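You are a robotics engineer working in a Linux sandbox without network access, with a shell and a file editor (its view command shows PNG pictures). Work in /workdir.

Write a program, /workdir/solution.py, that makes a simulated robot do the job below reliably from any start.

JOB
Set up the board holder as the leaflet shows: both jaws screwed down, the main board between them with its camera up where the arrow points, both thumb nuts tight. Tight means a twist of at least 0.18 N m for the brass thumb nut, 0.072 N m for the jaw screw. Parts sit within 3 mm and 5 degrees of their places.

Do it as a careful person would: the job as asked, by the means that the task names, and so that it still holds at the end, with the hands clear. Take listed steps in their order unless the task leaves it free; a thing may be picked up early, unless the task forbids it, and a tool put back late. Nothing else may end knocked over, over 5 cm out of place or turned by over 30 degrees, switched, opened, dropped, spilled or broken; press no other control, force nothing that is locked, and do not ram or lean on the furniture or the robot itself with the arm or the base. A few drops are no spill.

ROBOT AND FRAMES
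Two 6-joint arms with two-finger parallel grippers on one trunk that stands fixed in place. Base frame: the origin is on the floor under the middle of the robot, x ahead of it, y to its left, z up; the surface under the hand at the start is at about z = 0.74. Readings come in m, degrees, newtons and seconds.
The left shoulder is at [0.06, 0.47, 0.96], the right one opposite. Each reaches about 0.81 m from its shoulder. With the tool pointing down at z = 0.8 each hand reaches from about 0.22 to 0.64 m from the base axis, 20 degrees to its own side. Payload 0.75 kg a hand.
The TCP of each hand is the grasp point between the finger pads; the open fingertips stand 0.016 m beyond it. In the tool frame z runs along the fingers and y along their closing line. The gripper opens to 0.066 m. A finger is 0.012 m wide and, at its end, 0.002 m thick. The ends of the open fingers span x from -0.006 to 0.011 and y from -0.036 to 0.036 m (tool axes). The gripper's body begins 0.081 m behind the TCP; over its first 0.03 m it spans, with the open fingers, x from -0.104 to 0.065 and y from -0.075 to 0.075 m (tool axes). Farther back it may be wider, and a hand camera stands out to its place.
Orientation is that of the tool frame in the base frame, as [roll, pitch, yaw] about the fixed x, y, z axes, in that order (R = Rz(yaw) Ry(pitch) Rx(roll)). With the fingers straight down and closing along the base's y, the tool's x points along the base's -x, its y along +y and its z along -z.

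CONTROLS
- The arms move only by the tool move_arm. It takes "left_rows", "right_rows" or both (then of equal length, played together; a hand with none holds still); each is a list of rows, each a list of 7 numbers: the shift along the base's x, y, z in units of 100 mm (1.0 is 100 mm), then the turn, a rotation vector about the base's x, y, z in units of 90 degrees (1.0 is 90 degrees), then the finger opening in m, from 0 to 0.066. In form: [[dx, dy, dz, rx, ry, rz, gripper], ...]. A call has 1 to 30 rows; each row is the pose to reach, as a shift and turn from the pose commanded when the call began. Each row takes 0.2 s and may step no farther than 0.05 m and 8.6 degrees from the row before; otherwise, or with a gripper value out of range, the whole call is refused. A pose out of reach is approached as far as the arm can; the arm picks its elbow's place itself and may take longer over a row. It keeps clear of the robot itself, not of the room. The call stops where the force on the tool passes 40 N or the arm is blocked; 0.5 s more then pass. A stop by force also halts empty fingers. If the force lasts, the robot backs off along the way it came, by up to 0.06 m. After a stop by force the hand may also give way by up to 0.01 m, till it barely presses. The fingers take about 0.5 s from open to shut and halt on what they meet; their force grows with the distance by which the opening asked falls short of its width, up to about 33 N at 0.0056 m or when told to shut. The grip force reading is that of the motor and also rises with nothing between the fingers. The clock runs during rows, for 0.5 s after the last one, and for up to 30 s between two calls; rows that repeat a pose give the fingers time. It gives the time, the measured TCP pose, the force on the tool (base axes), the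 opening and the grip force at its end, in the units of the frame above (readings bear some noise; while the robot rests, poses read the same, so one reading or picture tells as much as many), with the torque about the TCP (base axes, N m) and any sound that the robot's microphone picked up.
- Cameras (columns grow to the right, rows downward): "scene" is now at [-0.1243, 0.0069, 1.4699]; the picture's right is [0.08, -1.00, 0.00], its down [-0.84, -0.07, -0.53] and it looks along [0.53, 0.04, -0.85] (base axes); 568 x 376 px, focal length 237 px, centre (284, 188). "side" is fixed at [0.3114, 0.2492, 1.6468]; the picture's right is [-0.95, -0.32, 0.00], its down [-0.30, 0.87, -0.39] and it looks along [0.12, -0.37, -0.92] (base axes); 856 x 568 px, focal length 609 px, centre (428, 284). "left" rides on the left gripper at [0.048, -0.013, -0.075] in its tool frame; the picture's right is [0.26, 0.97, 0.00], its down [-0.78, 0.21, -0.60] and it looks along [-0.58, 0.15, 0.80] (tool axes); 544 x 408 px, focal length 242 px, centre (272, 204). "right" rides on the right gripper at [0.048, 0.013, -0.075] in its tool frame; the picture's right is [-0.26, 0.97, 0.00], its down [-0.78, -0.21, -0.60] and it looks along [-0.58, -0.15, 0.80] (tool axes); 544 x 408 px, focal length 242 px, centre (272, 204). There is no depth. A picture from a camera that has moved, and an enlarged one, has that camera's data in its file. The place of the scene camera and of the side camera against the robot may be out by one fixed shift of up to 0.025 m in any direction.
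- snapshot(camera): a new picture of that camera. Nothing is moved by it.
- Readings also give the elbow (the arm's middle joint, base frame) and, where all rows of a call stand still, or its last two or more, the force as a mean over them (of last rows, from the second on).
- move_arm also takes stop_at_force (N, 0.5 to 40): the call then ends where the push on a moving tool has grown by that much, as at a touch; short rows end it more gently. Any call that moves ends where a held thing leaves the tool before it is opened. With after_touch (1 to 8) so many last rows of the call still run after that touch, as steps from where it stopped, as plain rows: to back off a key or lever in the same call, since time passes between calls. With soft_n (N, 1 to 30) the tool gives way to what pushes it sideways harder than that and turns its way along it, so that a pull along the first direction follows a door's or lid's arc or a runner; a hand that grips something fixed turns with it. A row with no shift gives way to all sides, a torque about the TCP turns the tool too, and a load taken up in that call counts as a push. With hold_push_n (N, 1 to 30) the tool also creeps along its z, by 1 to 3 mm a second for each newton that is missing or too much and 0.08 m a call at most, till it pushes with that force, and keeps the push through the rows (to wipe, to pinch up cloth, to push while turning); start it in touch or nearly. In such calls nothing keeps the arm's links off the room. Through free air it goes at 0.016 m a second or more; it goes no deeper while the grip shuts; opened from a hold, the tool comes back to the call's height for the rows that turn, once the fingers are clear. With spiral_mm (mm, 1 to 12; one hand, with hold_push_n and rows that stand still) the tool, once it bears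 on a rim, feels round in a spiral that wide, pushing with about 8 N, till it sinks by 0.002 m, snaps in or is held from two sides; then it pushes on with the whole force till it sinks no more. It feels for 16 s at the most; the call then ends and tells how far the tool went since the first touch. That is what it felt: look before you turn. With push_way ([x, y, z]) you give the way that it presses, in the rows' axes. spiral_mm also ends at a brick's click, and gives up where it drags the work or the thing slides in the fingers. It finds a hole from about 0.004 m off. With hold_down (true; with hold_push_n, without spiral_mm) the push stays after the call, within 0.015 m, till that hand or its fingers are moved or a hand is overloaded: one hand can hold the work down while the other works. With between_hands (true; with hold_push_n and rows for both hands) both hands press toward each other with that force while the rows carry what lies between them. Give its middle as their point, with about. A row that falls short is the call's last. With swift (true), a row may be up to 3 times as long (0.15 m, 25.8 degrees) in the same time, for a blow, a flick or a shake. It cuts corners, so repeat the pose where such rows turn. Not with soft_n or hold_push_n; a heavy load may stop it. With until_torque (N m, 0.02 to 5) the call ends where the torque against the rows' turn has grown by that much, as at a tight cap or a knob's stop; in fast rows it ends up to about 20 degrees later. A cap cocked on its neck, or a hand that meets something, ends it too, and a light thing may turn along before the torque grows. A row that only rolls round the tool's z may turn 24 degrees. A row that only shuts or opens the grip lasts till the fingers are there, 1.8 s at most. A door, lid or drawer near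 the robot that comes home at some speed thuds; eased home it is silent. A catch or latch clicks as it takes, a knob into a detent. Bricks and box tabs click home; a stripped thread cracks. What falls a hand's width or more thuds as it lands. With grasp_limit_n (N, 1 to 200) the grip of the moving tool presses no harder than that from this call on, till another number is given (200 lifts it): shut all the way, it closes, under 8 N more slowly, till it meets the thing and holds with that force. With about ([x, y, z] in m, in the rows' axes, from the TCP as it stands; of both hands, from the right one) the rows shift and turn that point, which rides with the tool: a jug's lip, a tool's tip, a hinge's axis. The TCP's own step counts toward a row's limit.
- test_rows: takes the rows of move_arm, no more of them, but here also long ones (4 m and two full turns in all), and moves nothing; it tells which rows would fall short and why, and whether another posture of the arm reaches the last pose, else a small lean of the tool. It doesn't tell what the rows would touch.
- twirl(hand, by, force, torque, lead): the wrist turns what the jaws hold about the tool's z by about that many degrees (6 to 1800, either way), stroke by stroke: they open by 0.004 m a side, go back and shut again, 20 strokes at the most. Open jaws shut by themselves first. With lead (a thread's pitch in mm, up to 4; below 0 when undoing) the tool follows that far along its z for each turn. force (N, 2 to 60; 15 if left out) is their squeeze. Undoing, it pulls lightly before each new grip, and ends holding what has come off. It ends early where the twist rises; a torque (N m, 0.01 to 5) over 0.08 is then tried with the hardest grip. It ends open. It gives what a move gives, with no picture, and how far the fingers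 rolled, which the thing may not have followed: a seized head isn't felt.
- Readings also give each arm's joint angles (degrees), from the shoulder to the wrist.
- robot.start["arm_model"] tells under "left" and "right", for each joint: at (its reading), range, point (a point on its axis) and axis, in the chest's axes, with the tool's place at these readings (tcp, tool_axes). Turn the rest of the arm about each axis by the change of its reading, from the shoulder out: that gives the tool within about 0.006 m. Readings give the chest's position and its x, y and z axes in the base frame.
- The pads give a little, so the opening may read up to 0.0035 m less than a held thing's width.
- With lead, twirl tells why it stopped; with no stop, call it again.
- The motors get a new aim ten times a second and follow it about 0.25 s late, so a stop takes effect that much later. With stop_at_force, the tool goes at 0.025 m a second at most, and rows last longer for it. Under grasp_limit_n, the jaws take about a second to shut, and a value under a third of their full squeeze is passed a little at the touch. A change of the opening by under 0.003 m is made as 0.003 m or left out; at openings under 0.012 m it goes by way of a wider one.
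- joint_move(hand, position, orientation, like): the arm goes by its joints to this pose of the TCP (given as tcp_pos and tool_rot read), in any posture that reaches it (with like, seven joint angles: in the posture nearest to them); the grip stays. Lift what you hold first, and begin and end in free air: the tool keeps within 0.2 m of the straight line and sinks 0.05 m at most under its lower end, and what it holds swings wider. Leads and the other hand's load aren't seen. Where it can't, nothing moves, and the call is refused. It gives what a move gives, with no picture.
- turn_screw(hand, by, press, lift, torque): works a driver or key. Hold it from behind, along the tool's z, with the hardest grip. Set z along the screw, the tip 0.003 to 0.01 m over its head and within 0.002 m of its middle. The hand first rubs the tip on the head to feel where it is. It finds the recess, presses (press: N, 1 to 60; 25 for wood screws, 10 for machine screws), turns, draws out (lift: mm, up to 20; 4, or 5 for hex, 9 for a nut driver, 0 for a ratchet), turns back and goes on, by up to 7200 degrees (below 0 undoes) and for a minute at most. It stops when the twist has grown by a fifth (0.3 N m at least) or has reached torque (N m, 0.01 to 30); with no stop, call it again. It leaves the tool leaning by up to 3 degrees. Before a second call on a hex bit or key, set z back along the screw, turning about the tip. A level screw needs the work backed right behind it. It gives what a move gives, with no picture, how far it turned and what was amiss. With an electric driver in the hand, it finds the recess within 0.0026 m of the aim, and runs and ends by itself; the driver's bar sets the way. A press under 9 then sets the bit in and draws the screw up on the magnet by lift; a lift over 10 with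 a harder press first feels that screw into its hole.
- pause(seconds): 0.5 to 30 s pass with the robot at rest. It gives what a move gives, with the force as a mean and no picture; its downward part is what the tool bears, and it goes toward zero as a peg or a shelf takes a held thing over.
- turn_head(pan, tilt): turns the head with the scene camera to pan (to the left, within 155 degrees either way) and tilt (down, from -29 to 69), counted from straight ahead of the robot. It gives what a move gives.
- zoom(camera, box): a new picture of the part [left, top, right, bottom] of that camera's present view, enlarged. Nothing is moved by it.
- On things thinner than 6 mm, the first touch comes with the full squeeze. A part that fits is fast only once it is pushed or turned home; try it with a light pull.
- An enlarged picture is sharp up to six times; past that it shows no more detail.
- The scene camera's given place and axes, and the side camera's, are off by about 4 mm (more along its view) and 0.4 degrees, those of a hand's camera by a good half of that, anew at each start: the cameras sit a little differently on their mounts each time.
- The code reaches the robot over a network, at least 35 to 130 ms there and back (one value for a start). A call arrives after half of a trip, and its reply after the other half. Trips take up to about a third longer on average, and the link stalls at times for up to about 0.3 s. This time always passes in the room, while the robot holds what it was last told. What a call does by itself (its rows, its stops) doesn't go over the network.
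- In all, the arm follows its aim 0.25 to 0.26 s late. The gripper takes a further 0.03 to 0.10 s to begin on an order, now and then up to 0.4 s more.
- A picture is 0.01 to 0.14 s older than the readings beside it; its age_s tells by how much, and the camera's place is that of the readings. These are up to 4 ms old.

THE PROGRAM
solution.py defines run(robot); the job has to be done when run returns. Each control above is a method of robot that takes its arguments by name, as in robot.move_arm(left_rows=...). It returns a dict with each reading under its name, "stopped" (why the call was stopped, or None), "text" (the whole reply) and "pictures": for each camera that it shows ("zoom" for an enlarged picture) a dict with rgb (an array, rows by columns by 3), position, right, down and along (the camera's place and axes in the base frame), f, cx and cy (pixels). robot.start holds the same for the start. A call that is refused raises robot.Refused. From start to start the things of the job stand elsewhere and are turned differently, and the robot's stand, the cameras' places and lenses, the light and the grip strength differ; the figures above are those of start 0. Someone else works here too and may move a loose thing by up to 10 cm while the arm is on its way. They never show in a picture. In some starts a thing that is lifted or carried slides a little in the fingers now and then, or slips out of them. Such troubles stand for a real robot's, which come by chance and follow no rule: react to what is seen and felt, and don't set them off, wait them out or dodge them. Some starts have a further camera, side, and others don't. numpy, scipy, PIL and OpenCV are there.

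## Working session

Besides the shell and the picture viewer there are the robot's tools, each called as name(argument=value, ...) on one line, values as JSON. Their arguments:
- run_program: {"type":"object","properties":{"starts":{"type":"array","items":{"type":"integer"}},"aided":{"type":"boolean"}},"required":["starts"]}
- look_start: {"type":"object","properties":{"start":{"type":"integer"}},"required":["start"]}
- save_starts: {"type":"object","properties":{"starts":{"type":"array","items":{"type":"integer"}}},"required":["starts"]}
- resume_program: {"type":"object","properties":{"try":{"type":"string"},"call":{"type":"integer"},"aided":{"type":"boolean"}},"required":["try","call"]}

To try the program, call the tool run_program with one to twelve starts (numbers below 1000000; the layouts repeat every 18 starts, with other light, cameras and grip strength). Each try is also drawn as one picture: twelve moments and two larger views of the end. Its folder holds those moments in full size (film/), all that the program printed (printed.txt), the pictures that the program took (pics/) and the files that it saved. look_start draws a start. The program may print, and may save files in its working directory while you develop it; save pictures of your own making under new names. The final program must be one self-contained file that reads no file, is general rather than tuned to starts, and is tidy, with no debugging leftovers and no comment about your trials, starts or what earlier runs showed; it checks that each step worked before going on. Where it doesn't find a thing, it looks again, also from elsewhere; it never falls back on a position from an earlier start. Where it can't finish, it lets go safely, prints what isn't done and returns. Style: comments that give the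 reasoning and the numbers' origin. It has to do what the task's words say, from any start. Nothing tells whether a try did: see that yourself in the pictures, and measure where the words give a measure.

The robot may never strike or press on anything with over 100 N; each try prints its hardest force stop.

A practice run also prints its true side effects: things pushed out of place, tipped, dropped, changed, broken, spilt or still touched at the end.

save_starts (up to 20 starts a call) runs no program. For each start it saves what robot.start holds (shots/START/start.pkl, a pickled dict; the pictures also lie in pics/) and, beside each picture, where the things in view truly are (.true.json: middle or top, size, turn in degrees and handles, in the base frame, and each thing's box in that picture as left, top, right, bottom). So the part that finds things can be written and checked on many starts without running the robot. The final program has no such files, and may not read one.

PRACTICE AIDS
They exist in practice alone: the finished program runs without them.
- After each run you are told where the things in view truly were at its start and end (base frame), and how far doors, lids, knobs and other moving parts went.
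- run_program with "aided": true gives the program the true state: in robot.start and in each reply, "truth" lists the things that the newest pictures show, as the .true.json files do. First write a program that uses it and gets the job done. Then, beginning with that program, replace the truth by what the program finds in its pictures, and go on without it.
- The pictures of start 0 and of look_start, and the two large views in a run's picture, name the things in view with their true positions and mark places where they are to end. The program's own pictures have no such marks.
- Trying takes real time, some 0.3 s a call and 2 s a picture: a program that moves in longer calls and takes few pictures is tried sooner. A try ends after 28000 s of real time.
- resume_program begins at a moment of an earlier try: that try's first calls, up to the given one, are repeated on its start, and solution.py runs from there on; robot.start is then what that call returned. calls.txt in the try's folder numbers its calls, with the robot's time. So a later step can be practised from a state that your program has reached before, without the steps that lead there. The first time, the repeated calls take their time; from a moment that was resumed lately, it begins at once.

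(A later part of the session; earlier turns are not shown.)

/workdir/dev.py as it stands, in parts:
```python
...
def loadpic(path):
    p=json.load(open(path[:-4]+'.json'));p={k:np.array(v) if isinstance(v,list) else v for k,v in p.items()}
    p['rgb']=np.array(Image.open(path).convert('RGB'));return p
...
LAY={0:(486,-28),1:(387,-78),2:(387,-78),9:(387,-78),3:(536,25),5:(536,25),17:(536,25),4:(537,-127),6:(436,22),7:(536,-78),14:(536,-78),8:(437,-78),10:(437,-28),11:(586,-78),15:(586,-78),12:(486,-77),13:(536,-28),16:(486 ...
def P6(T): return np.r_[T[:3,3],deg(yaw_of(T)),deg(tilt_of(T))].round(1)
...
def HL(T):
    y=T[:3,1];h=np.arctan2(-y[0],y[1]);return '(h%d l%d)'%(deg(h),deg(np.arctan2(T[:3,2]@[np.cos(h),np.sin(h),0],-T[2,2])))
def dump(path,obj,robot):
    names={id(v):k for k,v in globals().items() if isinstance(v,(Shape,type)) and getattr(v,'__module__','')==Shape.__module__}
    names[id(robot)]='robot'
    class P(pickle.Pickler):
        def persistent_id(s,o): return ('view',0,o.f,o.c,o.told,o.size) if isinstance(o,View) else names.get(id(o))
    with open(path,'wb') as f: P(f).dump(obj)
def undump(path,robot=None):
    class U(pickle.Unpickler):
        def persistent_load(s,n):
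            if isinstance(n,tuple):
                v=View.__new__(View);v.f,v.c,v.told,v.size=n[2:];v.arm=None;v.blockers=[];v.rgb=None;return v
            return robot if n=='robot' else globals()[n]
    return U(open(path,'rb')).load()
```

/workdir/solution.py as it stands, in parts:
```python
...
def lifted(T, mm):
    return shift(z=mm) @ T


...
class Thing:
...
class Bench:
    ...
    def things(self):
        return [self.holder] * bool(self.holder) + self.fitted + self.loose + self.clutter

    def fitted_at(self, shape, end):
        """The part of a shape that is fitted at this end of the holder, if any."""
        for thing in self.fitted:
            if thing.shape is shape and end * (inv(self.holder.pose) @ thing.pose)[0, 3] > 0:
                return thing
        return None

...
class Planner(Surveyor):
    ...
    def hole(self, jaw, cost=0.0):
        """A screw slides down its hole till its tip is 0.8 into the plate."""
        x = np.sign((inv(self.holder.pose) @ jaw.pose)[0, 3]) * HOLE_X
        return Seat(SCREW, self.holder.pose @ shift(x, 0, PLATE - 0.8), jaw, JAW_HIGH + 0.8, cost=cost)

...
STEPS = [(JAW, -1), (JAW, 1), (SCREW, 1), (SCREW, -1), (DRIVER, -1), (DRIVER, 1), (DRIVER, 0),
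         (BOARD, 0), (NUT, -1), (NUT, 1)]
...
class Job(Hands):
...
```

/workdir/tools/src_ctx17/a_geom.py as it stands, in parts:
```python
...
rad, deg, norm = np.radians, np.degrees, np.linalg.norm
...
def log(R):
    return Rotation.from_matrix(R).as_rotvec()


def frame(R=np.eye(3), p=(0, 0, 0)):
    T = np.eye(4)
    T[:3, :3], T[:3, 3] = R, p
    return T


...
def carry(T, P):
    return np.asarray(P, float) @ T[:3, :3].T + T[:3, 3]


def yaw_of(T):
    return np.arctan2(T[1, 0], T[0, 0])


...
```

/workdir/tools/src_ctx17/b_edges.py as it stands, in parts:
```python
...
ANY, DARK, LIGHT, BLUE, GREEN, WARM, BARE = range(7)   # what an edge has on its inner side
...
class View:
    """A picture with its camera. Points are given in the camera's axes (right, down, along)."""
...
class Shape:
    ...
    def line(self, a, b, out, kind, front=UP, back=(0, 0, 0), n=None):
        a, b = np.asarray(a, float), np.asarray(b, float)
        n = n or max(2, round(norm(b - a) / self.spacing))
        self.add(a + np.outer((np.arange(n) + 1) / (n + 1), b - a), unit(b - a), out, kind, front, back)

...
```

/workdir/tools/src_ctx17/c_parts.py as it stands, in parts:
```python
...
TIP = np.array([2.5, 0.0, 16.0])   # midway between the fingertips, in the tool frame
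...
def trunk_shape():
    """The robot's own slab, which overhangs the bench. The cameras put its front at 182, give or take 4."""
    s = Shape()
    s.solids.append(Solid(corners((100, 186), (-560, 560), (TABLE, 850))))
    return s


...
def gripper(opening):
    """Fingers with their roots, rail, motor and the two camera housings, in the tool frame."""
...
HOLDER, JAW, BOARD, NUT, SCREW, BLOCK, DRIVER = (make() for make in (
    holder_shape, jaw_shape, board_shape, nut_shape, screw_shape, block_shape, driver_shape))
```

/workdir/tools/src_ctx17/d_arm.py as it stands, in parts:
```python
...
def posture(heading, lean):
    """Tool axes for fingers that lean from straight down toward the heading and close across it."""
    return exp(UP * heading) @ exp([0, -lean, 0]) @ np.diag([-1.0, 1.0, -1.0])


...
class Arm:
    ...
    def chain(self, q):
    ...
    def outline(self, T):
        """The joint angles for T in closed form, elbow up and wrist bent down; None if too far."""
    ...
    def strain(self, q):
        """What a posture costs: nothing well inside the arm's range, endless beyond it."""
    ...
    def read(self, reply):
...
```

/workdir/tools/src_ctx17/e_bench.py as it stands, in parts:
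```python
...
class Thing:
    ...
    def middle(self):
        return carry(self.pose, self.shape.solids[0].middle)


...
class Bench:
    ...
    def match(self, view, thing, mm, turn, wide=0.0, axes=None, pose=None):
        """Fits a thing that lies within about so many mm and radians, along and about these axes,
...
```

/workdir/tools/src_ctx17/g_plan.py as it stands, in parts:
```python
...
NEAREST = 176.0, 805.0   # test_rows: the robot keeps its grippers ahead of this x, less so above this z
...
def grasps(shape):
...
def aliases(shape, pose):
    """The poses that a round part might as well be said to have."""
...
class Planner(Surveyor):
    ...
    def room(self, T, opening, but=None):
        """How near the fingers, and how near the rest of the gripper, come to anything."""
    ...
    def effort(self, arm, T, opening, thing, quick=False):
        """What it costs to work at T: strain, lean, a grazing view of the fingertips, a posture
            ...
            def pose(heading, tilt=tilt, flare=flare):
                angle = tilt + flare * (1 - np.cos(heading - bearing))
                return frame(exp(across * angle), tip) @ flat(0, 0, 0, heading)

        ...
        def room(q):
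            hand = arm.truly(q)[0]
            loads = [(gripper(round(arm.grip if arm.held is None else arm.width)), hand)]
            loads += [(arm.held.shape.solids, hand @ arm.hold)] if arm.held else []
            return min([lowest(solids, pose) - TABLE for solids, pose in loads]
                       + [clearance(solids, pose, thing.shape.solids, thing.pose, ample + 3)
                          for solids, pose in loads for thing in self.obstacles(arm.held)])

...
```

```bash
cd /workdir && for r in 111_start20 112_start20 128_start146; do echo $r; grep -E "survey|plan|== (mount|pick|put)|!!" runs/$r/log.txt | awk '/mount driver/{f=1} /mount board/{f=0} f' | cut -c1-170; done; sed -n 664,676p runs/145_start164/calls.txt; ls runs/145_start164/pics | grep png | awk -F_ '{print $1"_"$2}' | grep -n scene | sed -n 5,12p; cat tools/drvreach.py | head -30
```

```text
111_start20
c669 == mount driver -1 t=925/732
c679 survey nut(280,-372,747) nut(311,-228,747) ard(295,4,741) ock(328,127,748)
c688 survey nut(310,-229,747) nut(279,-373,747) ard(294,2,741) ock(326,126,748)
c696 survey nut(281,-370,747) nut(312,-227,747) ard(296,5,741) ock(329,129,748)
c705 survey nut(312,-228,747) nut(281,-372,747) ard(296,3,741) ock(329,127,748)
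c732 survey nut(311,-228,747) nut(280,-372,747) ard(294,4,741) ock(328,127,748)
c741 survey nut(279,-373,747) nut(310,-229,747) ard(294,2,741) ock(327,126,748)
c749 survey nut(281,-371,747) nut(312,-227,747) ard(296,5,741) ock(329,129,748)
c758 survey nut(312,-228,747) nut(281,-372,747) ard(296,4,741) ock(329,127,748)
c801 survey nut(311,-228,747) nut(280,-372,747) ard(295,4,741) ock(328,127,748)
c810 survey nut(279,-373,747) nut(310,-229,747) ard(294,2,741) ock(327,126,748)
c818 survey nut(281,-370,747) nut(312,-227,747) ard(296,5,741) ock(329,129,748)
c827 survey nut(312,-228,747) nut(281,-372,747) ard(296,4,741) ock(329,127,748)
c843 plan 28.48 left 35 False
c858 survey nut(311,-228,747) nut(280,-372,747) ard(295,4,741) ock(328,127,748)
c867 survey nut(279,-373,747) nut(309,-229,747) ard(294,2,741) ock(327,126,748)
c875 survey nut(281,-371,747) nut(312,-227,747) ard(296,5,741) ock(329,129,748)
c884 survey nut(312,-228,747) nut(281,-372,747) ard(296,3,741) ock(329,127,748)
c929 survey nut(280,-372,747) nut(311,-228,747) ard(295,4,741) ock(328,127,748)
c938 survey nut(310,-229,747) nut(279,-373,747) ard(294,2,741) ock(327,126,748)
c946 survey nut(312,-227,747) nut(281,-370,747) ard(296,5,741) ock(329,129,748)
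c955 survey nut(312,-228,747) nut(280,-372,747) ard(296,4,741) ock(329,127,748)
c982 survey nut(280,-372,747) nut(311,-228,747) ard(295,4,741) ock(328,127,748)
c991 survey nut(310,-229,747) nut(279,-373,747) ard(293,2,741) ock(327,126,748)
c999 survey nut(281,-370,747) nut(312,-227,747) ard(296,5,741) ock(329,129,748)
c1008 survey nut(281,-372,747) nut(311,-228,747) ard(296,3,741) ock(329,127,748)
c1051 survey nut(280,-372,747) nut(311,-228,747) ard(295,4,741) ock(328,127,748)
c1060 survey nut(279,-373,747) nut(310,-229,747) ard(294,2,741) ock(327,126,748)
c1068 survey nut(312,-227,747) nut(281,-370,747) ard(296,5,741) ock(329,129,748)
c1077 survey nut(312,-228,747) nut(281,-372,747) ard(296,3,741) ock(329,127,748)
c1093 plan 30.97 left 35 False
c1109 survey nut(280,-372,747) nut(311,-228,747) ard(295,4,741) ock(328,127,748)
c1118 survey nut(279,-373,747) nut(310,-229,747) ard(293,2,741) ock(327,126,748)
c1126 survey nut(281,-370,747) nut(312,-227,747) ard(296,5,741) ock(329,129,748)
c1135 survey nut(311,-228,747) nut(280,-372,747) ard(296,4,741) ock(329,127,748)
c1178 survey nut(311,-228,747) nut(280,-372,747) ard(295,4,741) ock(328,127,748)
c1187 survey nut(310,-229,747) nut(279,-373,747) ard(294,2,741) ock(327,126,748)
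c1195 survey nut(281,-370,747) nut(312,-227,747) ard(296,5,741) ock(329,129,748)
c1204 survey nut(312,-228,747) nut(281,-372,747) ard(296,4,741) ock(329,127,748)
c1231 survey nut(280,-372,747) nut(311,-228,747) ard(295,4,741) ock(328,127,748)
c1240 survey nut(310,-229,747) nut(279,-373,747) ard(293,2,741) ock(327,126,748)
c1248 survey nut(312,-227,747) nut(281,-370,747) ard(296,5,741) ock(329,129,748)
c1257 survey nut(312,-228,747) nut(281,-372,747) ard(296,4,741) ock(329,127,748)
c1300 survey nut(280,-372,747) nut(311,-228,747) ard(295,3,741) ock(328,127,748)
c1309 survey nut(310,-229,747) nut(279,-373,747) ard(294,2,741) ock(327,126,748)
c1317 survey nut(281,-370,747) nut(312,-227,747) ard(296,5,741) ock(329,129,748)
c1326 survey nut(312,-228,747) nut(281,-372,747) ard(296,4,741) ock(329,127,748)
c1353 survey nut(311,-228,747) nut(280,-372,747) ard(295,4,741) ock(328,127,748)
c1362 survey nut(279,-373,747) nut(310,-229,747) ard(294,2,741) ock(327,126,748)
c1370 survey nut(281,-370,747) nut(312,-227,747) ard(296,5,741) ock(329,129,748)
c1379 survey nut(311,-228,747) nut(281,-372,747) ard(296,4,741) ock(329,127,748)
c1422 survey nut(280,-372,747) nut(311,-228,747) ard(295,4,741) ock(328,127,748)
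c1431 survey nut(279,-373,747) nut(310,-229,747) ard(294,2,741) ock(327,126,748)
c1439 survey nut(312,-227,747) nut(281,-371,747) ard(296,5,741) ock(329,129,748)
c1448 survey nut(280,-372,747) nut(312,-228,747) ard(296,4,741) ock(329,127,748)
c1475 survey nut(311,-228,747) nut(280,-372,747) ard(295,4,741) ock(328,127,748)
c1484 survey nut(279,-373,747) nut(310,-229,747) ard(293,2,741) ock(327,126,748)
c1492 survey nut(312,-227,747) nut(281,-371,747) ard(296,5,741) ock(329,129,748)
c1501 survey nut(312,-228,747) nut(281,-372,747) ard(296,4,741) ock(329,127,748)
c1533 == mount driver 1 t=1946/1705
c1544 survey nut(280,-372,747) nut(311,-228,747) ard(295,4,741) ock(328,127,748)
c1553 survey nut(279,-373,747) nut(310,-229,747) ard(294,2,741) ock(327,126,748)
c1561 survey nut(281,-371,747) nut(312,-227,747) ard(296,5,741) ock(329,129,748)
c1570 survey nut(312,-228,747) nut(281,-372,747) ard(296,4,741) ock(329,127,748)
c1597 survey nut(280,-372,747) nut(311,-228,747) ard(295,4,741) ock(328,127,748)
c1606 survey nut(279,-373,747) nut(310,-229,747) ard(293,2,741) ock(327,126,748)
c1614 survey nut(281,-371,747) nut(312,-227,747) ard(296,5,741) ock(329,129,748)
c1623 survey nut(312,-228,747) nut(280,-372,747) ard(296,4,741) ock(329,127,748)
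c1666 survey nut(280,-372,747) nut(311,-228,747) ard(295,4,741) ock(328,127,748)
c1675 survey nut(279,-373,747) nut(310,-229,747) ard(294,2,741) ock(327,126,748)
c1683 survey nut(312,-227,747) nut(281,-371,747) ard(296,5,741) ock(329,129,748)
c1692 survey nut(312,-228,747) nut(281,-372,747) ard(296,4,741) ock(329,127,748)
c1719 survey nut(311,-228,747) nut(280,-372,747) ard(295,4,741) ock(328,127,748)
c1728 survey nut(279,-373,747) nut(310,-229,747) ard(293,2,741) ock(327,126,748)
c1736 survey nut(312,-227,747) nut(281,-370,747) ard(296,5,741) ock(329,129,748)
c1745 survey nut(281,-372,747) nut(311,-228,747) ard(296,4,741) ock(329,127,748)
c1788 survey nut(280,-372,747) nut(311,-228,747) ard(295,4,741) ock(328,127,748)
c1797 survey nut(310,-229,747) nut(279,-373,747) ard(294,2,741) ock(327,126,748)
c1805 survey nut(281,-370,747) nut(312,-227,747) ard(296,5,741) ock(329,129,748)
c1814 survey nut(312,-228,747) nut(281,-372,747) ard(296,4,741) ock(329,127,748)
c1841 survey nut(311,-228,747) nut(280,-372,747) ard(295,4,741) ock(328,127,748)
c1850 survey nut(279,-373,747) nut(310,-229,747) ard(294,2,741) ock(327,126,748)
c1858 survey nut(312,-227,747) nut(281,-371,747) ard(296,5,741) ock(329,129,748)
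c1867 survey nut(311,-228,747) nut(281,-372,747) ard(296,3,741) ock(329,127,748)
c1910 survey nut(311,-228,747) nut(280,-372,747) ard(295,4,741) ock(328,127,748)
c1919 survey nut(310,-229,747) nut(279,-373,747) ard(294,2,741) ock(327,126,748)
c1927 survey nut(281,-371,747) nut(312,-227,747) ard(296,5,741) ock(329,129,748)
c1936 survey nut(281,-372,747) nut(312,-228,747) ard(296,3,741) ock(329,127,748)
c1963 survey nut(311,-228,747) nut(280,-372,747) ard(295,4,741) ock(328,127,748)
c1972 survey nut(310,-229,747) nut(279,-373,747) ard(294,2,741) ock(327,126,748)
c1980 survey nut(281,-371,747) nut(312,-227,747) ard(296,5,741) ock(329,129,748)
c1989 survey nut(281,-372,747) nut(312,-228,747) ard(296,4,741) ock(329,127,748)
c2032 survey nut(311,-228,747) nut(280,-372,747) ard(295,3,741) ock(328,127,748)
c2041 survey nut(279,-373,747) nut(310,-229,747) ard(294,2,741) ock(327,126,748)
c2049 survey nut(281,-371,747) nut(312,-227,747) ard(296,5,741) ock(329,129,748)
c2058 survey nut(281,-372,747) nut(312,-228,747) ard(296,4,741) ock(329,127,748)
c2085 survey nut(280,-372,747) nut(311,-228,747) ard(295,4,741) ock(328,127,748)
c2094 survey nut(309,-229,747) nut(279,-373,747) ard(294,2,741) ock(327,126,748)
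c2102 survey nut(281,-371,747) nut(312,-227,747) ard(296,5,741) ock(329,129,748)
c2111 survey nut(312,-228,747) nut(280,-372,747) ard(296,4,741) ock(329,127,748)
c2154 survey nut(311,-228,747) nut(280,-372,747) ard(295,4,741) ock(328,127,748)
c2163 survey nut(279,-373,747) nut(310,-229,747) ard(294,2,741) ock(327,126,748)
c2171 survey nut(312,-227,747) nut(281,-370,747) ard(296,5,741) ock(329,129,748)
c2180 survey nut(312,-228,747) nut(281,-372,747) ard(296,4,741) ock(329,127,748)
c2207 survey nut(280,-372,747) nut(311,-228,747) ard(295,4,741) ock(328,127,748)
c2216 survey nut(310,-229,747) nut(279,-373,747) ard(294,2,741) ock(327,126,748)
c2224 survey nut(281,-370,747) nut(312,-227,747) ard(296,5,741) ock(329,129,748)
c2233 survey nut(312,-228,747) nut(281,-372,747) ard(296,4,741) ock(329,127,748)
c2276 survey nut(280,-372,747) nut(311,-228,747) ard(295,4,741) ock(328,127,748)
c2285 survey nut(310,-229,747) nut(279,-373,747) ard(294,2,741) ock(327,126,748)
c2293 survey nut(312,-227,747) nut(281,-371,747) ard(296,5,741) ock(329,129,748)
c2302 survey nut(311,-228,747) nut(280,-372,747) ard(296,4,741) ock(329,127,748)
c2329 survey nut(280,-372,747) nut(311,-228,747) ard(295,4,741) ock(328,127,748)
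c2338 survey nut(310,-229,747) nut(279,-373,747) ard(294,2,741) ock(327,126,748)
c2346 survey nut(312,-227,747) nut(281,-371,747) ard(296,5,741) ock(329,129,748)
c2355 survey nut(312,-228,747) nut(281,-372,747) ard(296,4,741) ock(329,127,748)
c2387 == mount driver 0 t=2897/2542
112_start20
c669 == mount driver -1 t=0/552
c679 survey nut(280,-372,747) nut(311,-228,747) ard(295,4,741) ock(328,127,748) ver(221,177,757)
c679 plan 21.30 left 6 False
c682 == pick left driver (h-84 l-5) t=945/570
c702 == put left [549.4 -17.5 747.5] t=962/580
c727 survey nut(280,-372,747) nut(311,-228,747) ard(295,4,741) ock(328,127,748) ver(515,-85,757)
c727 plan 14.56 right 35 False
c730 == pick right driver (h59 l20) t=1003/613
c732 !! pick it isn't where it was
c744 survey nut(280,-372,747) nut(311,-228,747) ard(295,4,741) ock(328,127,748) ver(515,-85,757)
c744 plan 14.57 right 35 False
c747 == pick right driver (h-120 l-19) t=1027/634
c763 == put right [510.6 -17.5 747.5] t=1041/641
c789 survey nut(280,-372,747) nut(311,-228,747) ard(295,4,741) ock(328,127,748) ver(529,-87,757)
c789 plan 9.92 right 34.50 True
c792 == pick right driver (h-75 l-42) t=1078/671
c893 == mount driver 1 t=1171/751
c893 plan 2.44 right 34.50 True
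c958 == mount driver 0 t=1232/813
c958 plan 19.66 right 34.50 False
c958 == put right [530.0 45.1 747.5] t=1232/815
c987 survey nut(280,-372,747) nut(311,-228,747) ard(295,4,741) ock(328,127,748) ver(531,-32,757)
c987 plan 9.50 left 6 True
c990 == pick left driver (h89 l-5) t=1273/848
c1009 == put left [229.4 103.2 745.6] t=1290/857
c1037 survey nut(280,-372,747) nut(311,-228,747) ard(295,4,741) ock(328,127,748)
c1045 survey nut(310,-229,747) nut(279,-373,747) ard(294,2,741) ock(327,126,748)
c1053 survey nut(281,-370,747) nut(312,-227,747) ard(296,5,741) ock(329,129,748)
c1061 survey nut(312,-228,747) nut(281,-372,747) ard(296,4,741) ock(329,127,748)
128_start146
664 902.9 s move_arm
665 907.1 s move_arm
666 908.2 s turn_head
667 908.2 s snapshot
668 908.3 s zoom
669 908.6 s zoom
670 908.8 s zoom
671 909.0 s zoom
672 909.4 s zoom
673 909.7 s zoom
674 910.1 s zoom
675 913.3 s turn_head
676 913.3 s snapshot
42:1002_scene.png
49:1010_scene.png
68:1055_scene.png
76:1064_scene.png
84:1073_scene.png
92:1082_scene.png
111:1125_scene.png
119:1134_scene.png
exec(open('/workdir/dev.py').read())
job,name,args,_=undump('runs/070_start18/ck931_mount.pkl')
def hold(L,zc,deep): return frame(posture(0,rad(L)),UP*zc)@shift(*UP*deep-TIP)
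job.loose=[];job.clutter=[job.leaflet];poses={t:t.pose.copy() for t in job.things}
probe=Thing(NUT,None)
for xy in sorted(set(LAY.values())):
    for t in poses: t.pose=shift(xy[0]-486,xy[1]+28)@poses[t]
    for s in job.fitted[2:]:
        out=[];p=np.r_[s.pose[:2,3],768]
        for arm in job.arms:
            if norm((p-arm.shoulder)[:2])>min(norm((p-a.shoulder)[:2]) for a in job.arms)+90: continue
            for L in (40,50):
              o=[]
              for tilt in (-8,-4,0,4,8):
                b=deg(np.arctan2(*(s.pose[:3,3]-arm.shoulder)[1::-1]));ax=unit(np.cross(p-arm.shoulder,UP))
                hs=np.round(b/5)*5+np.arange(-150,151,5);Ts=[swung(flat(*p,rad(h))@hold(L,62,12),ax*rad(tilt),p) for h in hs]
                c=np.array([job.effort(arm,T,36,probe,True) for T in Ts]);ok=np.r_[0,c<60,0].astype(int)
                runs=list(zip(hs[np.diff(ok)[:-1]>0],hs[np.diff(ok)[1:]<0]))
                o.append('%3d'%max([b-a for a,b in runs],default=0))
              out.append('%s%d: %s'%(arm.side[0],L,' '.join(o)))
        print('%4d %4d'%tuple(p[:2]),' | '.join(out))grep: runs/128_start146/log.txt: No such file or directory
```

```bash
cd /workdir && sed -n 700,722p runs/145_start164/calls.txt | tr '\n' ';'; ls runs/145_start164/pics | grep png | awk -F_ '$1+0>=330 && $1+0<=395' | sort -n | tr '\n' ' '; cat tools/mont.py
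```

```text
700 925.3 s zoom;701 925.6 s zoom;702 930.7 s move_arm;703 931.6 s move_arm;704 931.7 s snapshot;705 935.6 s move_arm;706 936.6 s move_arm;707 936.7 s snapshot;708 939.0 s move_arm;709 940.1 s move_arm;710 940.1 s snapshot;711 943.9 s move_arm;712 944.9 s move_arm;713 944.9 s snapshot;714 947.9 s move_arm;715 948.9 s move_arm;716 948.9 s snapshot;717 949.3 s zoom;718 958.1 s move_arm;719 964.3 s move_arm;720 965.5 s turn_head;721 965.6 s snapshot;722 965.6 s zoom;330_zoom.png 359_right.png 360_zoom.png 394_right.png 395_zoom.png #!/usr/bin/env python3
"""mont.py out cols scale files..."""
import sys
from PIL import Image, ImageDraw
out,cols,sc=sys.argv[1],int(sys.argv[2]),float(sys.argv[3])
fs=sys.argv[4:]
ims=[Image.open(f).convert('RGB') for f in fs]
ims=[i.resize((int(i.width*sc),int(i.height*sc)),Image.LANCZOS) for i in ims]
w=max(i.width for i in ims);h=max(i.height for i in ims)
m=Image.new('RGB',(w*cols,h*((len(ims)+cols-1)//cols)))
for k,(i,f) in enumerate(zip(ims,fs)):
    ImageDraw.Draw(i).text((3,3),'/'.join(f.split('/')[-3:]),fill=(255,255,0))
    m.paste(i,((k%cols)*w,(k//cols)*h))
m.save(out)
```

```bash
cd /workdir/runs/145_start164/pics && ls | grep png | awk -F_ '($1+0>=698 && $1+0<=718) || ($1+0>=746 && $1+0<=790)' | sort -n | tr '\n' ' '; rm -f /tmp/a.png; python /workdir/tools/mont.py /tmp/a.png 3 0.8 668_zoom.png 704_left.png 707_left.png 710_left.png 713_left.png 716_left.png 717_zoom.png $(ls | grep png | awk -F_ '$1+0>=775 && $1+0<=788' | sort -n | tail -2)
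```

```text
714_left.png 715_zoom.png 746_scene.png 747_zoom.png 748_zoom.png 749_zoom.png 750_zoom.png 751_zoom.png 752_zoom.png 753_zoom.png 756_left.png 759_left.png 762_left.png 765_left.png 768_left.png 769_zoom.png 773_scene.png 774_zoom.png 775_zoom.png 776_zoom.png 777_zoom.png 778_zoom.png 779_zoom.png 780_zoom.png 782_scene.png 783_zoom.png 784_zoom.png 785_zoom.png 786_zoom.png 787_zoom.png 788_zoom.png 789_zoom.png Traceback (most recent call last):
  File "/workdir/tools/mont.py", line 7, in <module>
    ims=[Image.open(f).convert('RGB') for f in fs]
         ~~~~~~~~~~^^^
    fp = builtins.open(filename, "rb")
FileNotFoundError: [Errno 2] No such file or directory: '668_zoom.png'
```

View /tmp/a.png

```text
The path /tmp/a.png does not exist. Please provide a valid path.
```

```bash
cd /workdir/runs/145_start164/pics && ls | grep png | awk -F_ '($1+0>=805 && $1+0<=843)' | sort -n | tr '\n' ' '; rm -f /tmp/a.png; python /workdir/tools/mont.py /tmp/a.png 3 0.8 720_zoom.png 756_left.png 759_left.png 762_left.png 765_left.png 768_left.png 769_zoom.png $(ls | grep png | grep -v scene | awk -F_ '$1+0>=805 && $1+0<=840' | sort -n | tail -2)
```

```text
805_zoom.png 806_zoom.png 809_left.png 812_left.png 815_left.png 818_left.png 821_left.png 825_right.png 828_right.png 831_right.png 834_right.png 835_zoom.png 839_right.png 843_scene.png 
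```

View /tmp/a.png

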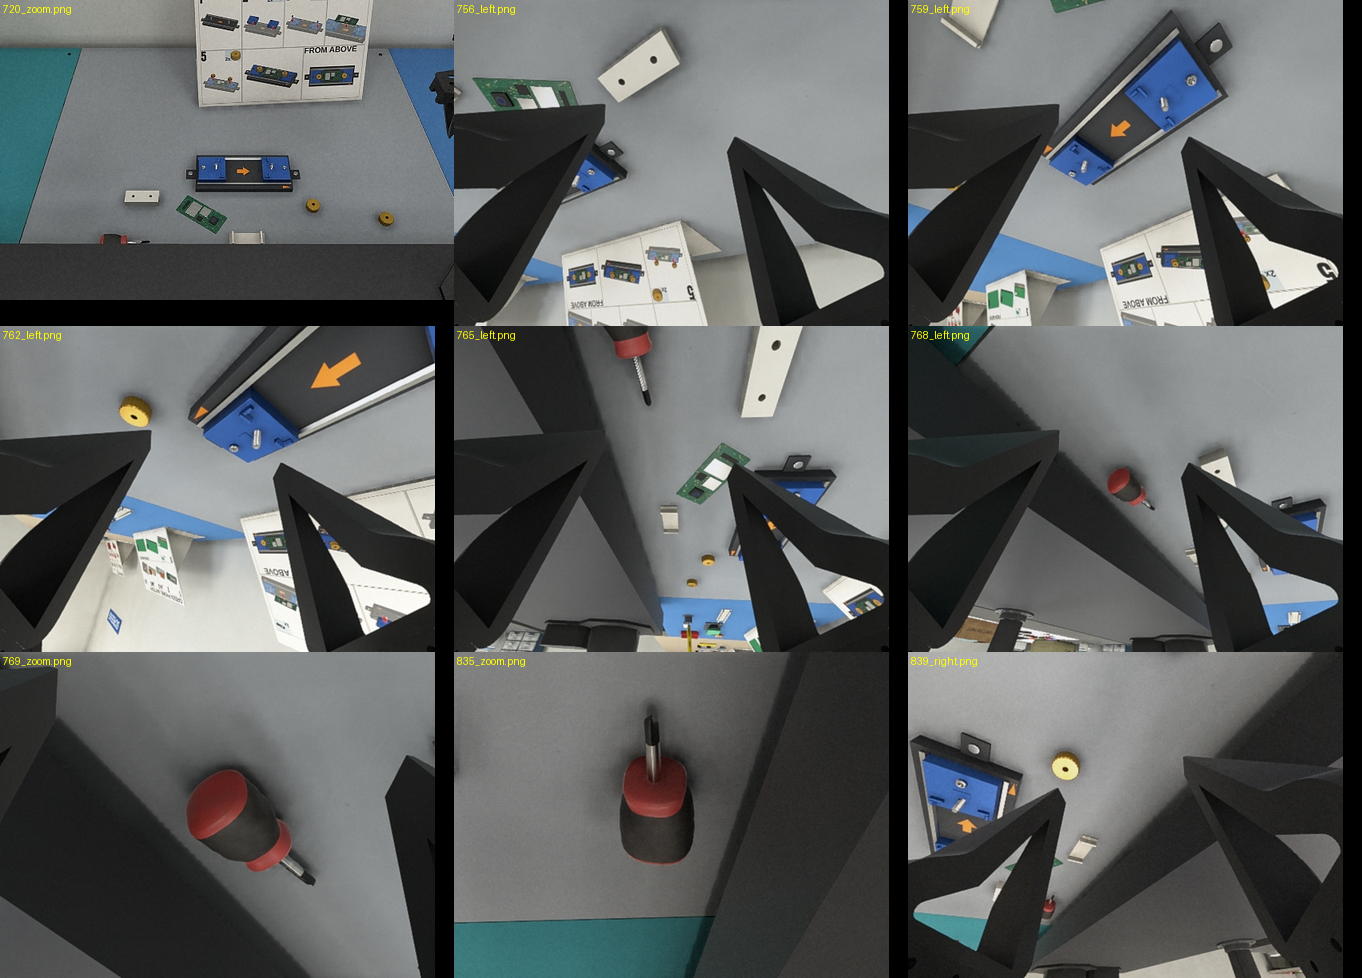

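```bash
cd /workdir && cp solution.py /tmp/solution_145.py && grep -n "def trunk_shape" -A10 src/c_parts.py; cat > steps.py <<'EOF'
STEPS[:]=[STEPS[0],STEPS[1],STEPS[4]]
_m=Job.mount
def mount(self,shape,end):
    if shape is DRIVER and not self.fitted_at(SCREW,1):
        for e in (1,-1):
            j=self.fitted_at(JAW,e);self.fitted.append(Thing(SCREW,lifted(self.hole(j).pose,-5.2),j))
    return _m(self,shape,end)
Job.mount=mount
_p=Planner.plan
def plan(self,things,seat):
    if things[0].shape is DRIVER:
        dump('ck%d_plan.pkl'%_calls[0],(self,'plan',(things,seat),_calls[0]),self.robot)
        try: _p(self,things,seat)
        except Trouble as e: print(e)
        raise SystemExit
    return _p(self,things,seat)
Planner.plan=plan
EOF
echo "exec(open('/workdir/hook.py').read())" > solution.py
```

```text
116:def trunk_shape():
117-    """The robot's own slab, which overhangs the bench. The cameras put its front at 182, give or take 4."""
118-    s = Shape()
119-    s.solids.append(Solid(corners((100, 186), (-560, 560), (TABLE, 850))))
120-    return s
121-
122-
123-def finger_corners(k, opening, z):
124-    """Section of a finger at z, down to 26 behind its tip. The pads toe in by 5.8 degrees."""
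125-    t = (TIP[2] - z) / 26
126-    xs, ys = (-2.5 - 9.45 * t, 7.5 + 4.65 * t), opening / 2 + np.array([-0.2 + 2.65 * t, 1.5 + 12.55 * t])
```

run_program(starts=[164,146])

```text
start 164: the program ran to its end; ended at 205 s after 212 calls; force stops 0; side effects: none; picture: runs/146_start164/film.png
truly, at the start (base frame, m): blue holder jaw middle [0.437, 0.116, 0.748], turned -167.0 degrees; blue holder jaw middle [0.426, -0.259, 0.748], turned -33.0 degrees; green main board middle [0.287, 0.013, 0.742], turned -123.0 degrees; jaw screw middle [0.32, 0.155, 0.755], turned -90.0 degrees; jaw screw middle [0.32, 0.119, 0.755], turned -90.0 degrees; brass thumb nut middle [0.303, -0.218, 0.746], turned -80.0 degrees; brass thumb nut middle [0.272, -0.362, 0.746], turned -66.0 degrees; stubby screwdriver middle [0.217, 0.16, 0.756], turned -83.0 degrees; leaflet middle [0.7, -0.18, 0.873], turned -86.0 degrees
truly, at the end (base frame, m): blue holder jaw middle [0.385, -0.008, 0.762], turned 90.0 degrees; blue holder jaw middle [0.385, -0.147, 0.762], turned -90.0 degrees; green main board middle [0.287, 0.013, 0.742], turned -123.0 degrees; jaw screw middle [0.32, 0.155, 0.755], turned -90.0 degrees; jaw screw middle [0.32, 0.119, 0.755], turned -90.0 degrees; brass thumb nut middle [0.303, -0.218, 0.746], turned -80.0 degrees; brass thumb nut middle [0.272, -0.362, 0.746], turned -66.0 degrees; stubby screwdriver middle [0.217, 0.16, 0.756], turned -83.0 degrees; yellow screwdriver middle [0.268, -0.785, 0.81], turned 137.0 degrees
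no hand can take it there
^^^^^^
  File "/workdir/src/i_job.py", line 162, in leg
    arm, to = self.fetch(things, seat)
              ~~~~~~~~~~^^^^^^^^^^^^^^
  File "/workdir/src/i_job.py", line 137, in fetch
    thing, arm, grasp, alias, to = self.plan(things, seat)
                                   ~~~~~~~~~^^^^^^^^^^^^^^
  File "<string>", line 15, in plan
SystemExit

start 146: the program ran to its end; ended at 187 s after 172 calls; force stops 0; side effects: none; picture: runs/146_start146/film.png
truly, at the start (base frame, m): blue holder jaw middle [0.437, 0.116, 0.748], turned -167.0 degrees; blue holder jaw middle [0.426, -0.259, 0.748], turned -33.0 degrees; green main board middle [0.287, 0.013, 0.742], turned -123.0 degrees; jaw screw middle [0.32, 0.155, 0.755], turned -90.0 degrees; jaw screw middle [0.32, 0.119, 0.755], turned -90.0 degrees; brass thumb nut middle [0.303, -0.218, 0.746], turned -80.0 degrees; brass thumb nut middle [0.272, -0.362, 0.746], turned -66.0 degrees; stubby screwdriver middle [0.217, 0.16, 0.756], turned -83.0 degrees; leaflet middle [0.7, -0.18, 0.873], turned -86.0 degrees
truly, at the end (base frame, m): blue holder jaw middle [0.385, -0.008, 0.762], turned 90.0 degrees; blue holder jaw middle [0.385, -0.147, 0.762], turned -90.0 degrees; green main board middle [0.287, 0.013, 0.742], turned -123.0 degrees; jaw screw middle [0.32, 0.155, 0.755], turned -90.0 degrees; jaw screw middle [0.32, 0.119, 0.755], turned -90.0 degrees; brass thumb nut middle [0.303, -0.218, 0.746], turned -80.0 degrees; brass thumb nut middle [0.272, -0.362, 0.746], turned -66.0 degrees; stubby screwdriver middle [0.217, 0.16, 0.756], turned -83.0 degrees; yellow screwdriver middle [0.268, -0.785, 0.81], turned 137.0 degrees; key row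 one to three middle [0.385, 0.772, 0.754], turned -90.0 degrees
^^^^^^
  File "/workdir/src/i_job.py", line 162, in leg
    arm, to = self.fetch(things, seat)
              ~~~~~~~~~~^^^^^^^^^^^^^^
  File "/workdir/src/i_job.py", line 137, in fetch
    thing, arm, grasp, alias, to = self.plan(things, seat)
                                   ~~~~~~~~~^^^^^^^^^^^^^^
  File "<string>", line 15, in plan
SystemExit
```

```bash
cd /workdir && cat > /tmp/p164.py <<'EOF'
exec(open('/workdir/dev.py').read())
for r in ('146_start164','146_start146'):
    job,name,(things,seat),_=undump(glob.glob('/workdir/runs/%s/ck*_plan.pkl'%r)[0])
    d=things[0];arm=job.arms[0]
    print(r,'holder',P6(job.holder.pose),'driver',d.middle.round(1),deg(np.arctan2(*d.pose[1::-1,2])).round(1),'x',[a.x[6:9].round(1) for a in job.arms])
    T=frame(posture(0,0),(230,130,775));q=arm.outline(T);print('  told-true at tips',(carry(arm.chain(q)[0],TIP)-carry(T,TIP)).round(1))
    for k,g in enumerate(grasps(DRIVER)):
        for al in aliases(DRIVER,d.pose):
            T=al@g.pose;q=arm.outline(T)
            if arm.strain(q)==np.inf: continue
            x,_,z=carry(arm.chain(q)[0],np.vstack([s.points for s in gripper(round(g.opening))])).T
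            ahead=(x-NEAREST[0]+np.maximum(z-NEAREST[1],0)/2).min()
            if ahead>-12: print('  ',k,g.width,HL(T),'strain %.1f ahead %.1f'%(arm.strain(q),ahead),np.round(job.room(T,g.opening,d),1),'%.1f'%job.effort(arm,T,g.opening,d))
EOF
python /tmp/p164.py; grep -E "plan" runs/146_start146/log.txt | tail -2 | cut -c1-100
```

```text
146_start164 holder [379.2 -72.4 740.  -90.    0. ] driver [209.9 195.1 756.8] 95.5 x [array([7.6, 6.8, 1.1]), array([-0.2,  4.4, -0.3])]
  told-true at tips [  1.1 -17.7   1.5]
   13 35 (h95 l0) strain 0.0 ahead 2.6 [-7.2 -8.9] inf
   14 35 (h-84 l0) strain 0.0 ahead 4.4 [-6.5 -8.1] inf
   15 35 (h95 l0) strain 0.1 ahead 12.7 [-1.1  2.9] inf
   16 35 (h-84 l0) strain 0.1 ahead 13.3 [-1.1  3.7] inf
   21 35 (h95 l26) strain 0.0 ahead 2.1 [-5.6 -9.5] inf
   22 35 (h-84 l26) strain 0.6 ahead -2.9 [-11.  -14.3] inf
   23 35 (h95 l28) strain 0.0 ahead 10.8 [-0.8  1.5] inf
   24 35 (h-84 l28) strain 0.2 ahead 7.1 [-2.3 -4.8] inf
   27 6 (h95 l19) strain 0.0 ahead 23.6 [-5.5 -1.9] inf
   28 6 (h95 l21) strain 0.0 ahead 26.6 [-4.6  6.6] inf
   31 6 (h-84 l-5) strain 0.0 ahead 24.4 [-4.9  5. ] inf
   32 6 (h-84 l-6) strain 0.0 ahead 28.0 [-4.5 12.2] inf
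146_start146 holder [388.6 -84.3 740.  -90.3   0. ] driver [218.  180.5 756.8] 95.7 x [array([13.6, -5.8,  0.5]), array([ 7.2, -4.1,  0.5])]
  told-true at tips [-7.6 -4.3  2.3]
   13 35 (h95 l0) strain 0.0 ahead 2.4 [ 0.8 -1. ] inf
   14 35 (h-84 l0) strain 0.0 ahead 4.2 [ 1.6 -0.1] inf
   15 35 (h95 l0) strain 0.1 ahead 12.4 [ 6.  10.9] 6.3
   16 35 (h-84 l0) strain 0.1 ahead 12.9 [ 6.  11.8] 5.7
   21 35 (h95 l26) strain 0.0 ahead 2.0 [ 2.6 -6.5] inf
   22 35 (h-84 l26) strain 0.6 ahead -3.7 [ -2.9 -10. ] inf
   23 35 (h95 l28) strain 0.0 ahead 10.7 [0.  4.8] inf
   24 35 (h-84 l28) strain 0.2 ahead 6.8 [ 0.  -0.3] inf
   27 6 (h95 l19) strain 0.0 ahead 23.5 [6.  2.7] inf
   28 6 (h95 l21) strain 0.0 ahead 26.6 [6.  6.8] 5.1
   31 6 (h-84 l-5) strain 0.0 ahead 24.0 [6.  7.3] 4.4
   32 6 (h-84 l-5) strain 0.0 ahead 27.7 [ 6.  12.4] 1.7
    thing, arm, grasp, alias, to = self.plan(things, seat)
  File "<string>", line 15, in plan
```

```bash
cd /workdir && grep -n "TRUNK\|NEAREST" src/*.py | cut -c1-150; grep -n "    def line" -A12 src/b_edges.py; sed -n '/^def find_edges/,/^def seek/p' src/b_edges.py; sed -n '/^def seek/,$p' src/b_edges.py
```

```text
src/e_bench.py:17:TRUNK = Thing(trunk_shape(), np.eye(4))
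src/e_bench.py:53:        return [thing for thing in self.things + [TRUNK] if thing is not but]
src/e_bench.py:87:        return [(solid, back @ thing.pose, 1.2) for thing in [TRUNK, self.holder, *self.fitted, *self.loose]
src/g_plan.py:8:NEAREST = 176.0, 805.0   # test_rows: the robot keeps its grippers ahead of this x, less so above this z
src/g_plan.py:132:        if cost < np.inf and T[0, 3] < NEAREST[0] + 230:   # the robot goes by its own readings here
src/g_plan.py:134:            ahead = (x - NEAREST[0] + np.maximum(z - NEAREST[1], 0) / 2).min()
src/i_job.py:48:                          + [np.array([NEAREST[0] + 50, arm.sign * y, TABLE]) for y in (60, 230)]):
src/i_job.py:84:            self.travel(arm, min(poses, key=lambda T: short((T @ arm.eye)[0, 3], NEAREST[0] + 60, 1)), OPEN)
71:    def line(self, a, b, out, kind, front=UP, back=(0, 0, 0), n=None):
72-        a, b = np.asarray(a, float), np.asarray(b, float)
73-        n = n or max(2, round(norm(b - a) / self.spacing))
74-        self.add(a + np.outer((np.arange(n) + 1) / (n + 1), b - a), unit(b - a), out, kind, front, back)
75-
76-    def patch(self, xy, z, kind):
77-        """A flat mark, its corners given anticlockwise."""
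78-        P = np.c_[np.asarray(xy, float), np.full(len(xy), float(z))]
79-        for a, b in zip(P, np.roll(P, -1, 0)):
80-            self.line(a, b, np.cross(unit(b - a), UP), kind)
81-
82-    def circle(self, x, y, z, r, kind, n=16, front=UP):
83-        out = ring(0, 0, 0, 1, n)
def find_edges(view, shape, pose, reach, others=()):
    """For each sample in view, the three best edges within reach pixels across it."""
    S = shape.samples(inv(pose)[:3, 3])
    S = S[view.shows(carry(pose, S[:, :3]), others)]
    if len(S) < 6:
        return None
    uv = view.pixel(carry(pose, S[:, :3]))
    along = unit(view.pixel(carry(pose, S[:, :3] + 0.1 * S[:, 3:6])) - uv)
    across = np.c_[along[:, 1], -along[:, 0]]
    outward = view.pixel(carry(pose, S[:, :3] + 0.1 * S[:, 6:9])) - uv
    across *= np.where((across * outward).sum(1) < 0, -1, 1)[:, None]
    s = np.arange(-reach - 3, reach + 3.01, 0.5)
    line = uv[:, None] + s[:, None] * across[:, None]
    colours = sum(view.colour(line + k * along[:, None]) for k in (-1, 0, 1)) / 3
    step = norm(colours[:, 8:-4] - colours[:, 4:-8], axis=2)
    kind = S[:, 9].astype(int)
    tint = tints(colours)[np.arange(len(S)), :, kind]
    fall = tint[:, 1:-11] - tint[:, 11:-1]
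    fitting = np.where(kind[:, None] == ANY, 1.0, np.clip(fall / 0.12, 0, 1))
    left, mid, right = step[:, :-2], step[:, 1:-1], step[:, 2:]
    score = np.where((mid > left) & (mid >= right) & (mid > 7), np.sqrt(mid) * fitting[:, 1:-1], 0)
    place = s[7:-7] + 0.25 * (left - right) / np.minimum(left - 2 * mid + right, -1e-6)
    best = np.argsort(-score, 1)[:, :3]
    score, place = np.take_along_axis(score, best, 1), np.take_along_axis(place, best, 1)
    place[(score < 0.45 * score[:, :1]) | (score < 1.5)] = 1e3
    return S, across, (across * uv).sum(1)[:, None] + place


def misfit(view, pose, found):
    """How far each sample lies from its nearest edge, and how a nudge of the pose changes that."""
    S, across, edges = found
    P = carry(pose, S[:, :3])
    off = edges - (across * view.pixel(P)).sum(1)[:, None]
    off = off[np.arange(len(S)), np.abs(off).argmin(1)]
    G = view.f / P[:, 2:] * np.c_[across, -(across * P[:, :2]).sum(1) / P[:, 2]]
    return off, np.c_[G, np.cross(P - pose[:3, 3], G)]


class Fit:
    """A part's pose in a camera, the information of that pose, and the share of edges that agree."""

    def __init__(self, pose, info=np.zeros((6, 6)), share=0.0, count=0):
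        self.pose, self.info, self.share, self.count = pose, info, share, count

    def worth(self):
        return self.share * self.count


def fit(view, shape, pose, reaches=(10, 5, 3, 2), prior=None, others=()):
    """Pulls the shape onto the picture's edges. The prior is a pose and its information."""
    mean, firm = prior or (pose, spread(30, 0.5))
    grain = max(1.0, shape.rough * view.f / norm(pose[:3, 3]))   # in pixels
    for reach in np.maximum(reaches, 2 * grain).round():
        found = find_edges(view, shape, pose, reach, others)
        if found is None:
            return Fit(pose)
        for width in np.maximum(1.5 * grain, reach * np.array([1.3, 1.0, 0.8, 0.6])):
            off, J = misfit(view, pose, found)
            # Neighbouring samples err together, so each counts for less than its own scatter says.
            weight = np.clip(1 - (off / width) ** 2, 0, 1) ** 2 / max(0.8 * grain, width / 6) ** 2
            info = J.T @ (J * weight[:, None])
            pose = nudge(pose, np.linalg.solve(info + firm, J.T @ (weight * off) + firm @ gap(mean, pose)))
    agree = np.abs(misfit(view, pose, found)[0]) < grain
    return Fit(pose, info, agree.mean(), int(agree.sum()))


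def spread(mm, turn, R=np.eye(3)):
    """The information of a pose that is uncertain by so much along and about the axes of R."""
    B = np.kron(np.eye(2), R)
    return B @ np.diag(1 / np.r_[np.broadcast_to(mm, 3), np.broadcast_to(turn, 3)] ** 2) @ B.T


def seek(view, shape, pose, span, prior=None, others=(), tries=3):
def seek(view, shape, pose, span, prior=None, others=(), tries=3):
    """Fits a shape that may lie up to span pixels from where it is expected."""
    small = cv2.GaussianBlur(tints(view.rgb).astype(np.float32), (0, 0), 2.5)
    gy, gx = np.gradient(small, axis=(0, 1))
    steps = np.arange(-span, span + 1, 3.0)
    moves = np.stack(np.meshgrid(steps, steps), -1).reshape(-1, 2)
    guesses = []
    for roll in rad([-4, 0, 4]):
        turned = nudge(pose, np.r_[0, 0, 0, unit(pose[:3, 3]) * roll])
        found = find_edges(view, shape, turned, 2, others)
        if found is None:
            continue
        S, across = found[0][::2], found[1][::2]
        uv = view.pixel(carry(turned, S[:, :3]))
        at = np.clip((uv + moves[:, None]).astype(int), 0, view.size - 1)
        kind = S[:, 9].astype(int)
        pick = (at[..., 1], at[..., 0], np.where(kind == ANY, LIGHT, kind))
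        fall = -(gx[pick] * across[:, 0] + gy[pick] * across[:, 1])
        score = np.clip(np.where(kind == ANY, 0.5 * np.abs(fall), fall), -0.005, 0.025).sum(1)
        for _ in range(tries):
            k, middle = score.argmax(), uv.mean(0)
            swing = np.cross(unit(view.ray(middle)), unit(view.ray(middle + moves[k])))
            guesses.append((score[k], frame(exp(swing)) @ turned))
            score[norm(moves - moves[k], axis=1) < 9] = -1e9
    guesses.sort(key=lambda g: -g[0])
    fits = [fit(view, shape, g, (12, 8, 5, 3, 2), prior, others) for _, g in guesses[:tries + 2]]
    return max(fits, key=lambda f: f.count, default=Fit(pose))
```

```bash
cd /workdir && cat > /tmp/trunk.py <<'EOF'
exec(open('/workdir/dev.py').read())
s=trunk_shape();s.line((182,-250,850),(182,250,850),(1,0,0),DARK,n=60)
class B(Surveyor):
    def __init__(s): s.holder=None;s.fitted=[];s.loose=[];s.clutter=[];s.doubts=[]
    def hiders(s,*a): return []
b=B();out=[]
for r in sorted(glob.glob('/workdir/runs/1[34]?_*'))[-60:]:
    ck=sorted(glob.glob(r+'/ck*_mount.pkl'))
    z=sorted(glob.glob(r+'/pics/*_zoom.png'),key=lambda p:int(p.split('/')[-1].split('_')[0]))
    if not ck or not z or 'c3 ' not in open(r+'/log.txt').read(3000) and 'reg' not in open(r+'/log.txt').read(300): continue
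    if not open(r+'/log.txt').read(3).startswith(('c0','c1','c2')): continue
    job=undump(ck[0])[0];v=View(loadpic(z[0]));v.told=job.head_shift@v.told
    st=int(r.split('start')[-1]);true=round((LAY[st%18][0]-35)/50)*50+35
    t=Thing(s,np.eye(4));f=b.match(v,t,(15,.1,.1),(1e-3,1e-3,.007))
    e=job.holder.pose[0,3]-true;out.append((e,f.place[0,3],job.head_shift[2,3]))
    print(r[-12:],'%.2f %d'%(f.share,f.count),'holder err %.1f trunk %.1f diff %.1f yaw %.2f %.2f dz %.1f'%(e,f.place[0,3],f.place[0,3]-e,deg(yaw_of(f.place)),deg(yaw_of(job.holder.pose))+90,job.head_shift[2,3]))
o=np.array(out);print(o[:,0].std(),(o[:,1]-o[:,0]).mean(),(o[:,1]-o[:,0]).std())
EOF
python /tmp/trunk.py | tail -42
```

```text
141_start147 0.00 0 holder err 2.5 trunk 0.0 diff -2.5 yaw 0.00 0.26 dz -26.4
141_start148 0.02 1 holder err -6.2 trunk 0.5 diff 6.6 yaw -0.00 -0.06 dz -19.9
141_start149 0.30 18 holder err -3.8 trunk -9.6 diff -5.8 yaw 0.02 0.31 dz -12.9
141_start150 1.00 60 holder err 12.9 trunk -0.2 diff -13.1 yaw 0.06 0.11 dz -6.4
141_start151 0.00 0 holder err -7.1 trunk -0.0 diff 7.1 yaw -0.00 -0.22 dz -18.5
141_start152 0.00 0 holder err -5.1 trunk -0.0 diff 5.1 yaw 0.00 0.14 dz -8.3
142_start153 0.87 52 holder err -0.8 trunk -11.2 diff -10.5 yaw -0.02 -0.08 dz -9.3
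142_start154 0.03 2 holder err -9.5 trunk 2.8 diff 12.2 yaw -0.01 -0.07 dz -12.6
142_start155 0.02 1 holder err -1.2 trunk 4.8 diff 6.0 yaw -0.01 -0.20 dz -12.1
142_start156 1.00 60 holder err -2.8 trunk -3.4 diff -0.6 yaw -0.11 -0.31 dz -20.1
142_start158 0.15 9 holder err 2.9 trunk -9.4 diff -12.2 yaw -0.02 -0.49 dz -22.5
142_start165 0.18 11 holder err 1.0 trunk -11.2 diff -12.2 yaw 0.02 -0.01 dz -12.4
144_start161 0.00 0 holder err -5.5 trunk -0.0 diff 5.5 yaw 0.00 -0.34 dz -15.9
144_start167 0.27 16 holder err 8.1 trunk -4.6 diff -12.7 yaw -0.13 -0.01 dz -23.7
144_start179 0.00 0 holder err -12.2 trunk -0.0 diff 12.2 yaw -0.00 0.17 dz -18.9
144_start183 0.30 18 holder err -2.9 trunk -14.8 diff -11.9 yaw 0.04 -0.15 dz -15.2
146_start146 0.93 56 holder err 3.6 trunk -8.2 diff -11.8 yaw -0.18 -0.27 dz -12.0
146_start164 0.08 5 holder err -5.8 trunk 1.3 diff 7.0 yaw 0.05 -0.04 dz -12.3
6.026954677149446 -1.7520303578124734 9.252076978486896
```

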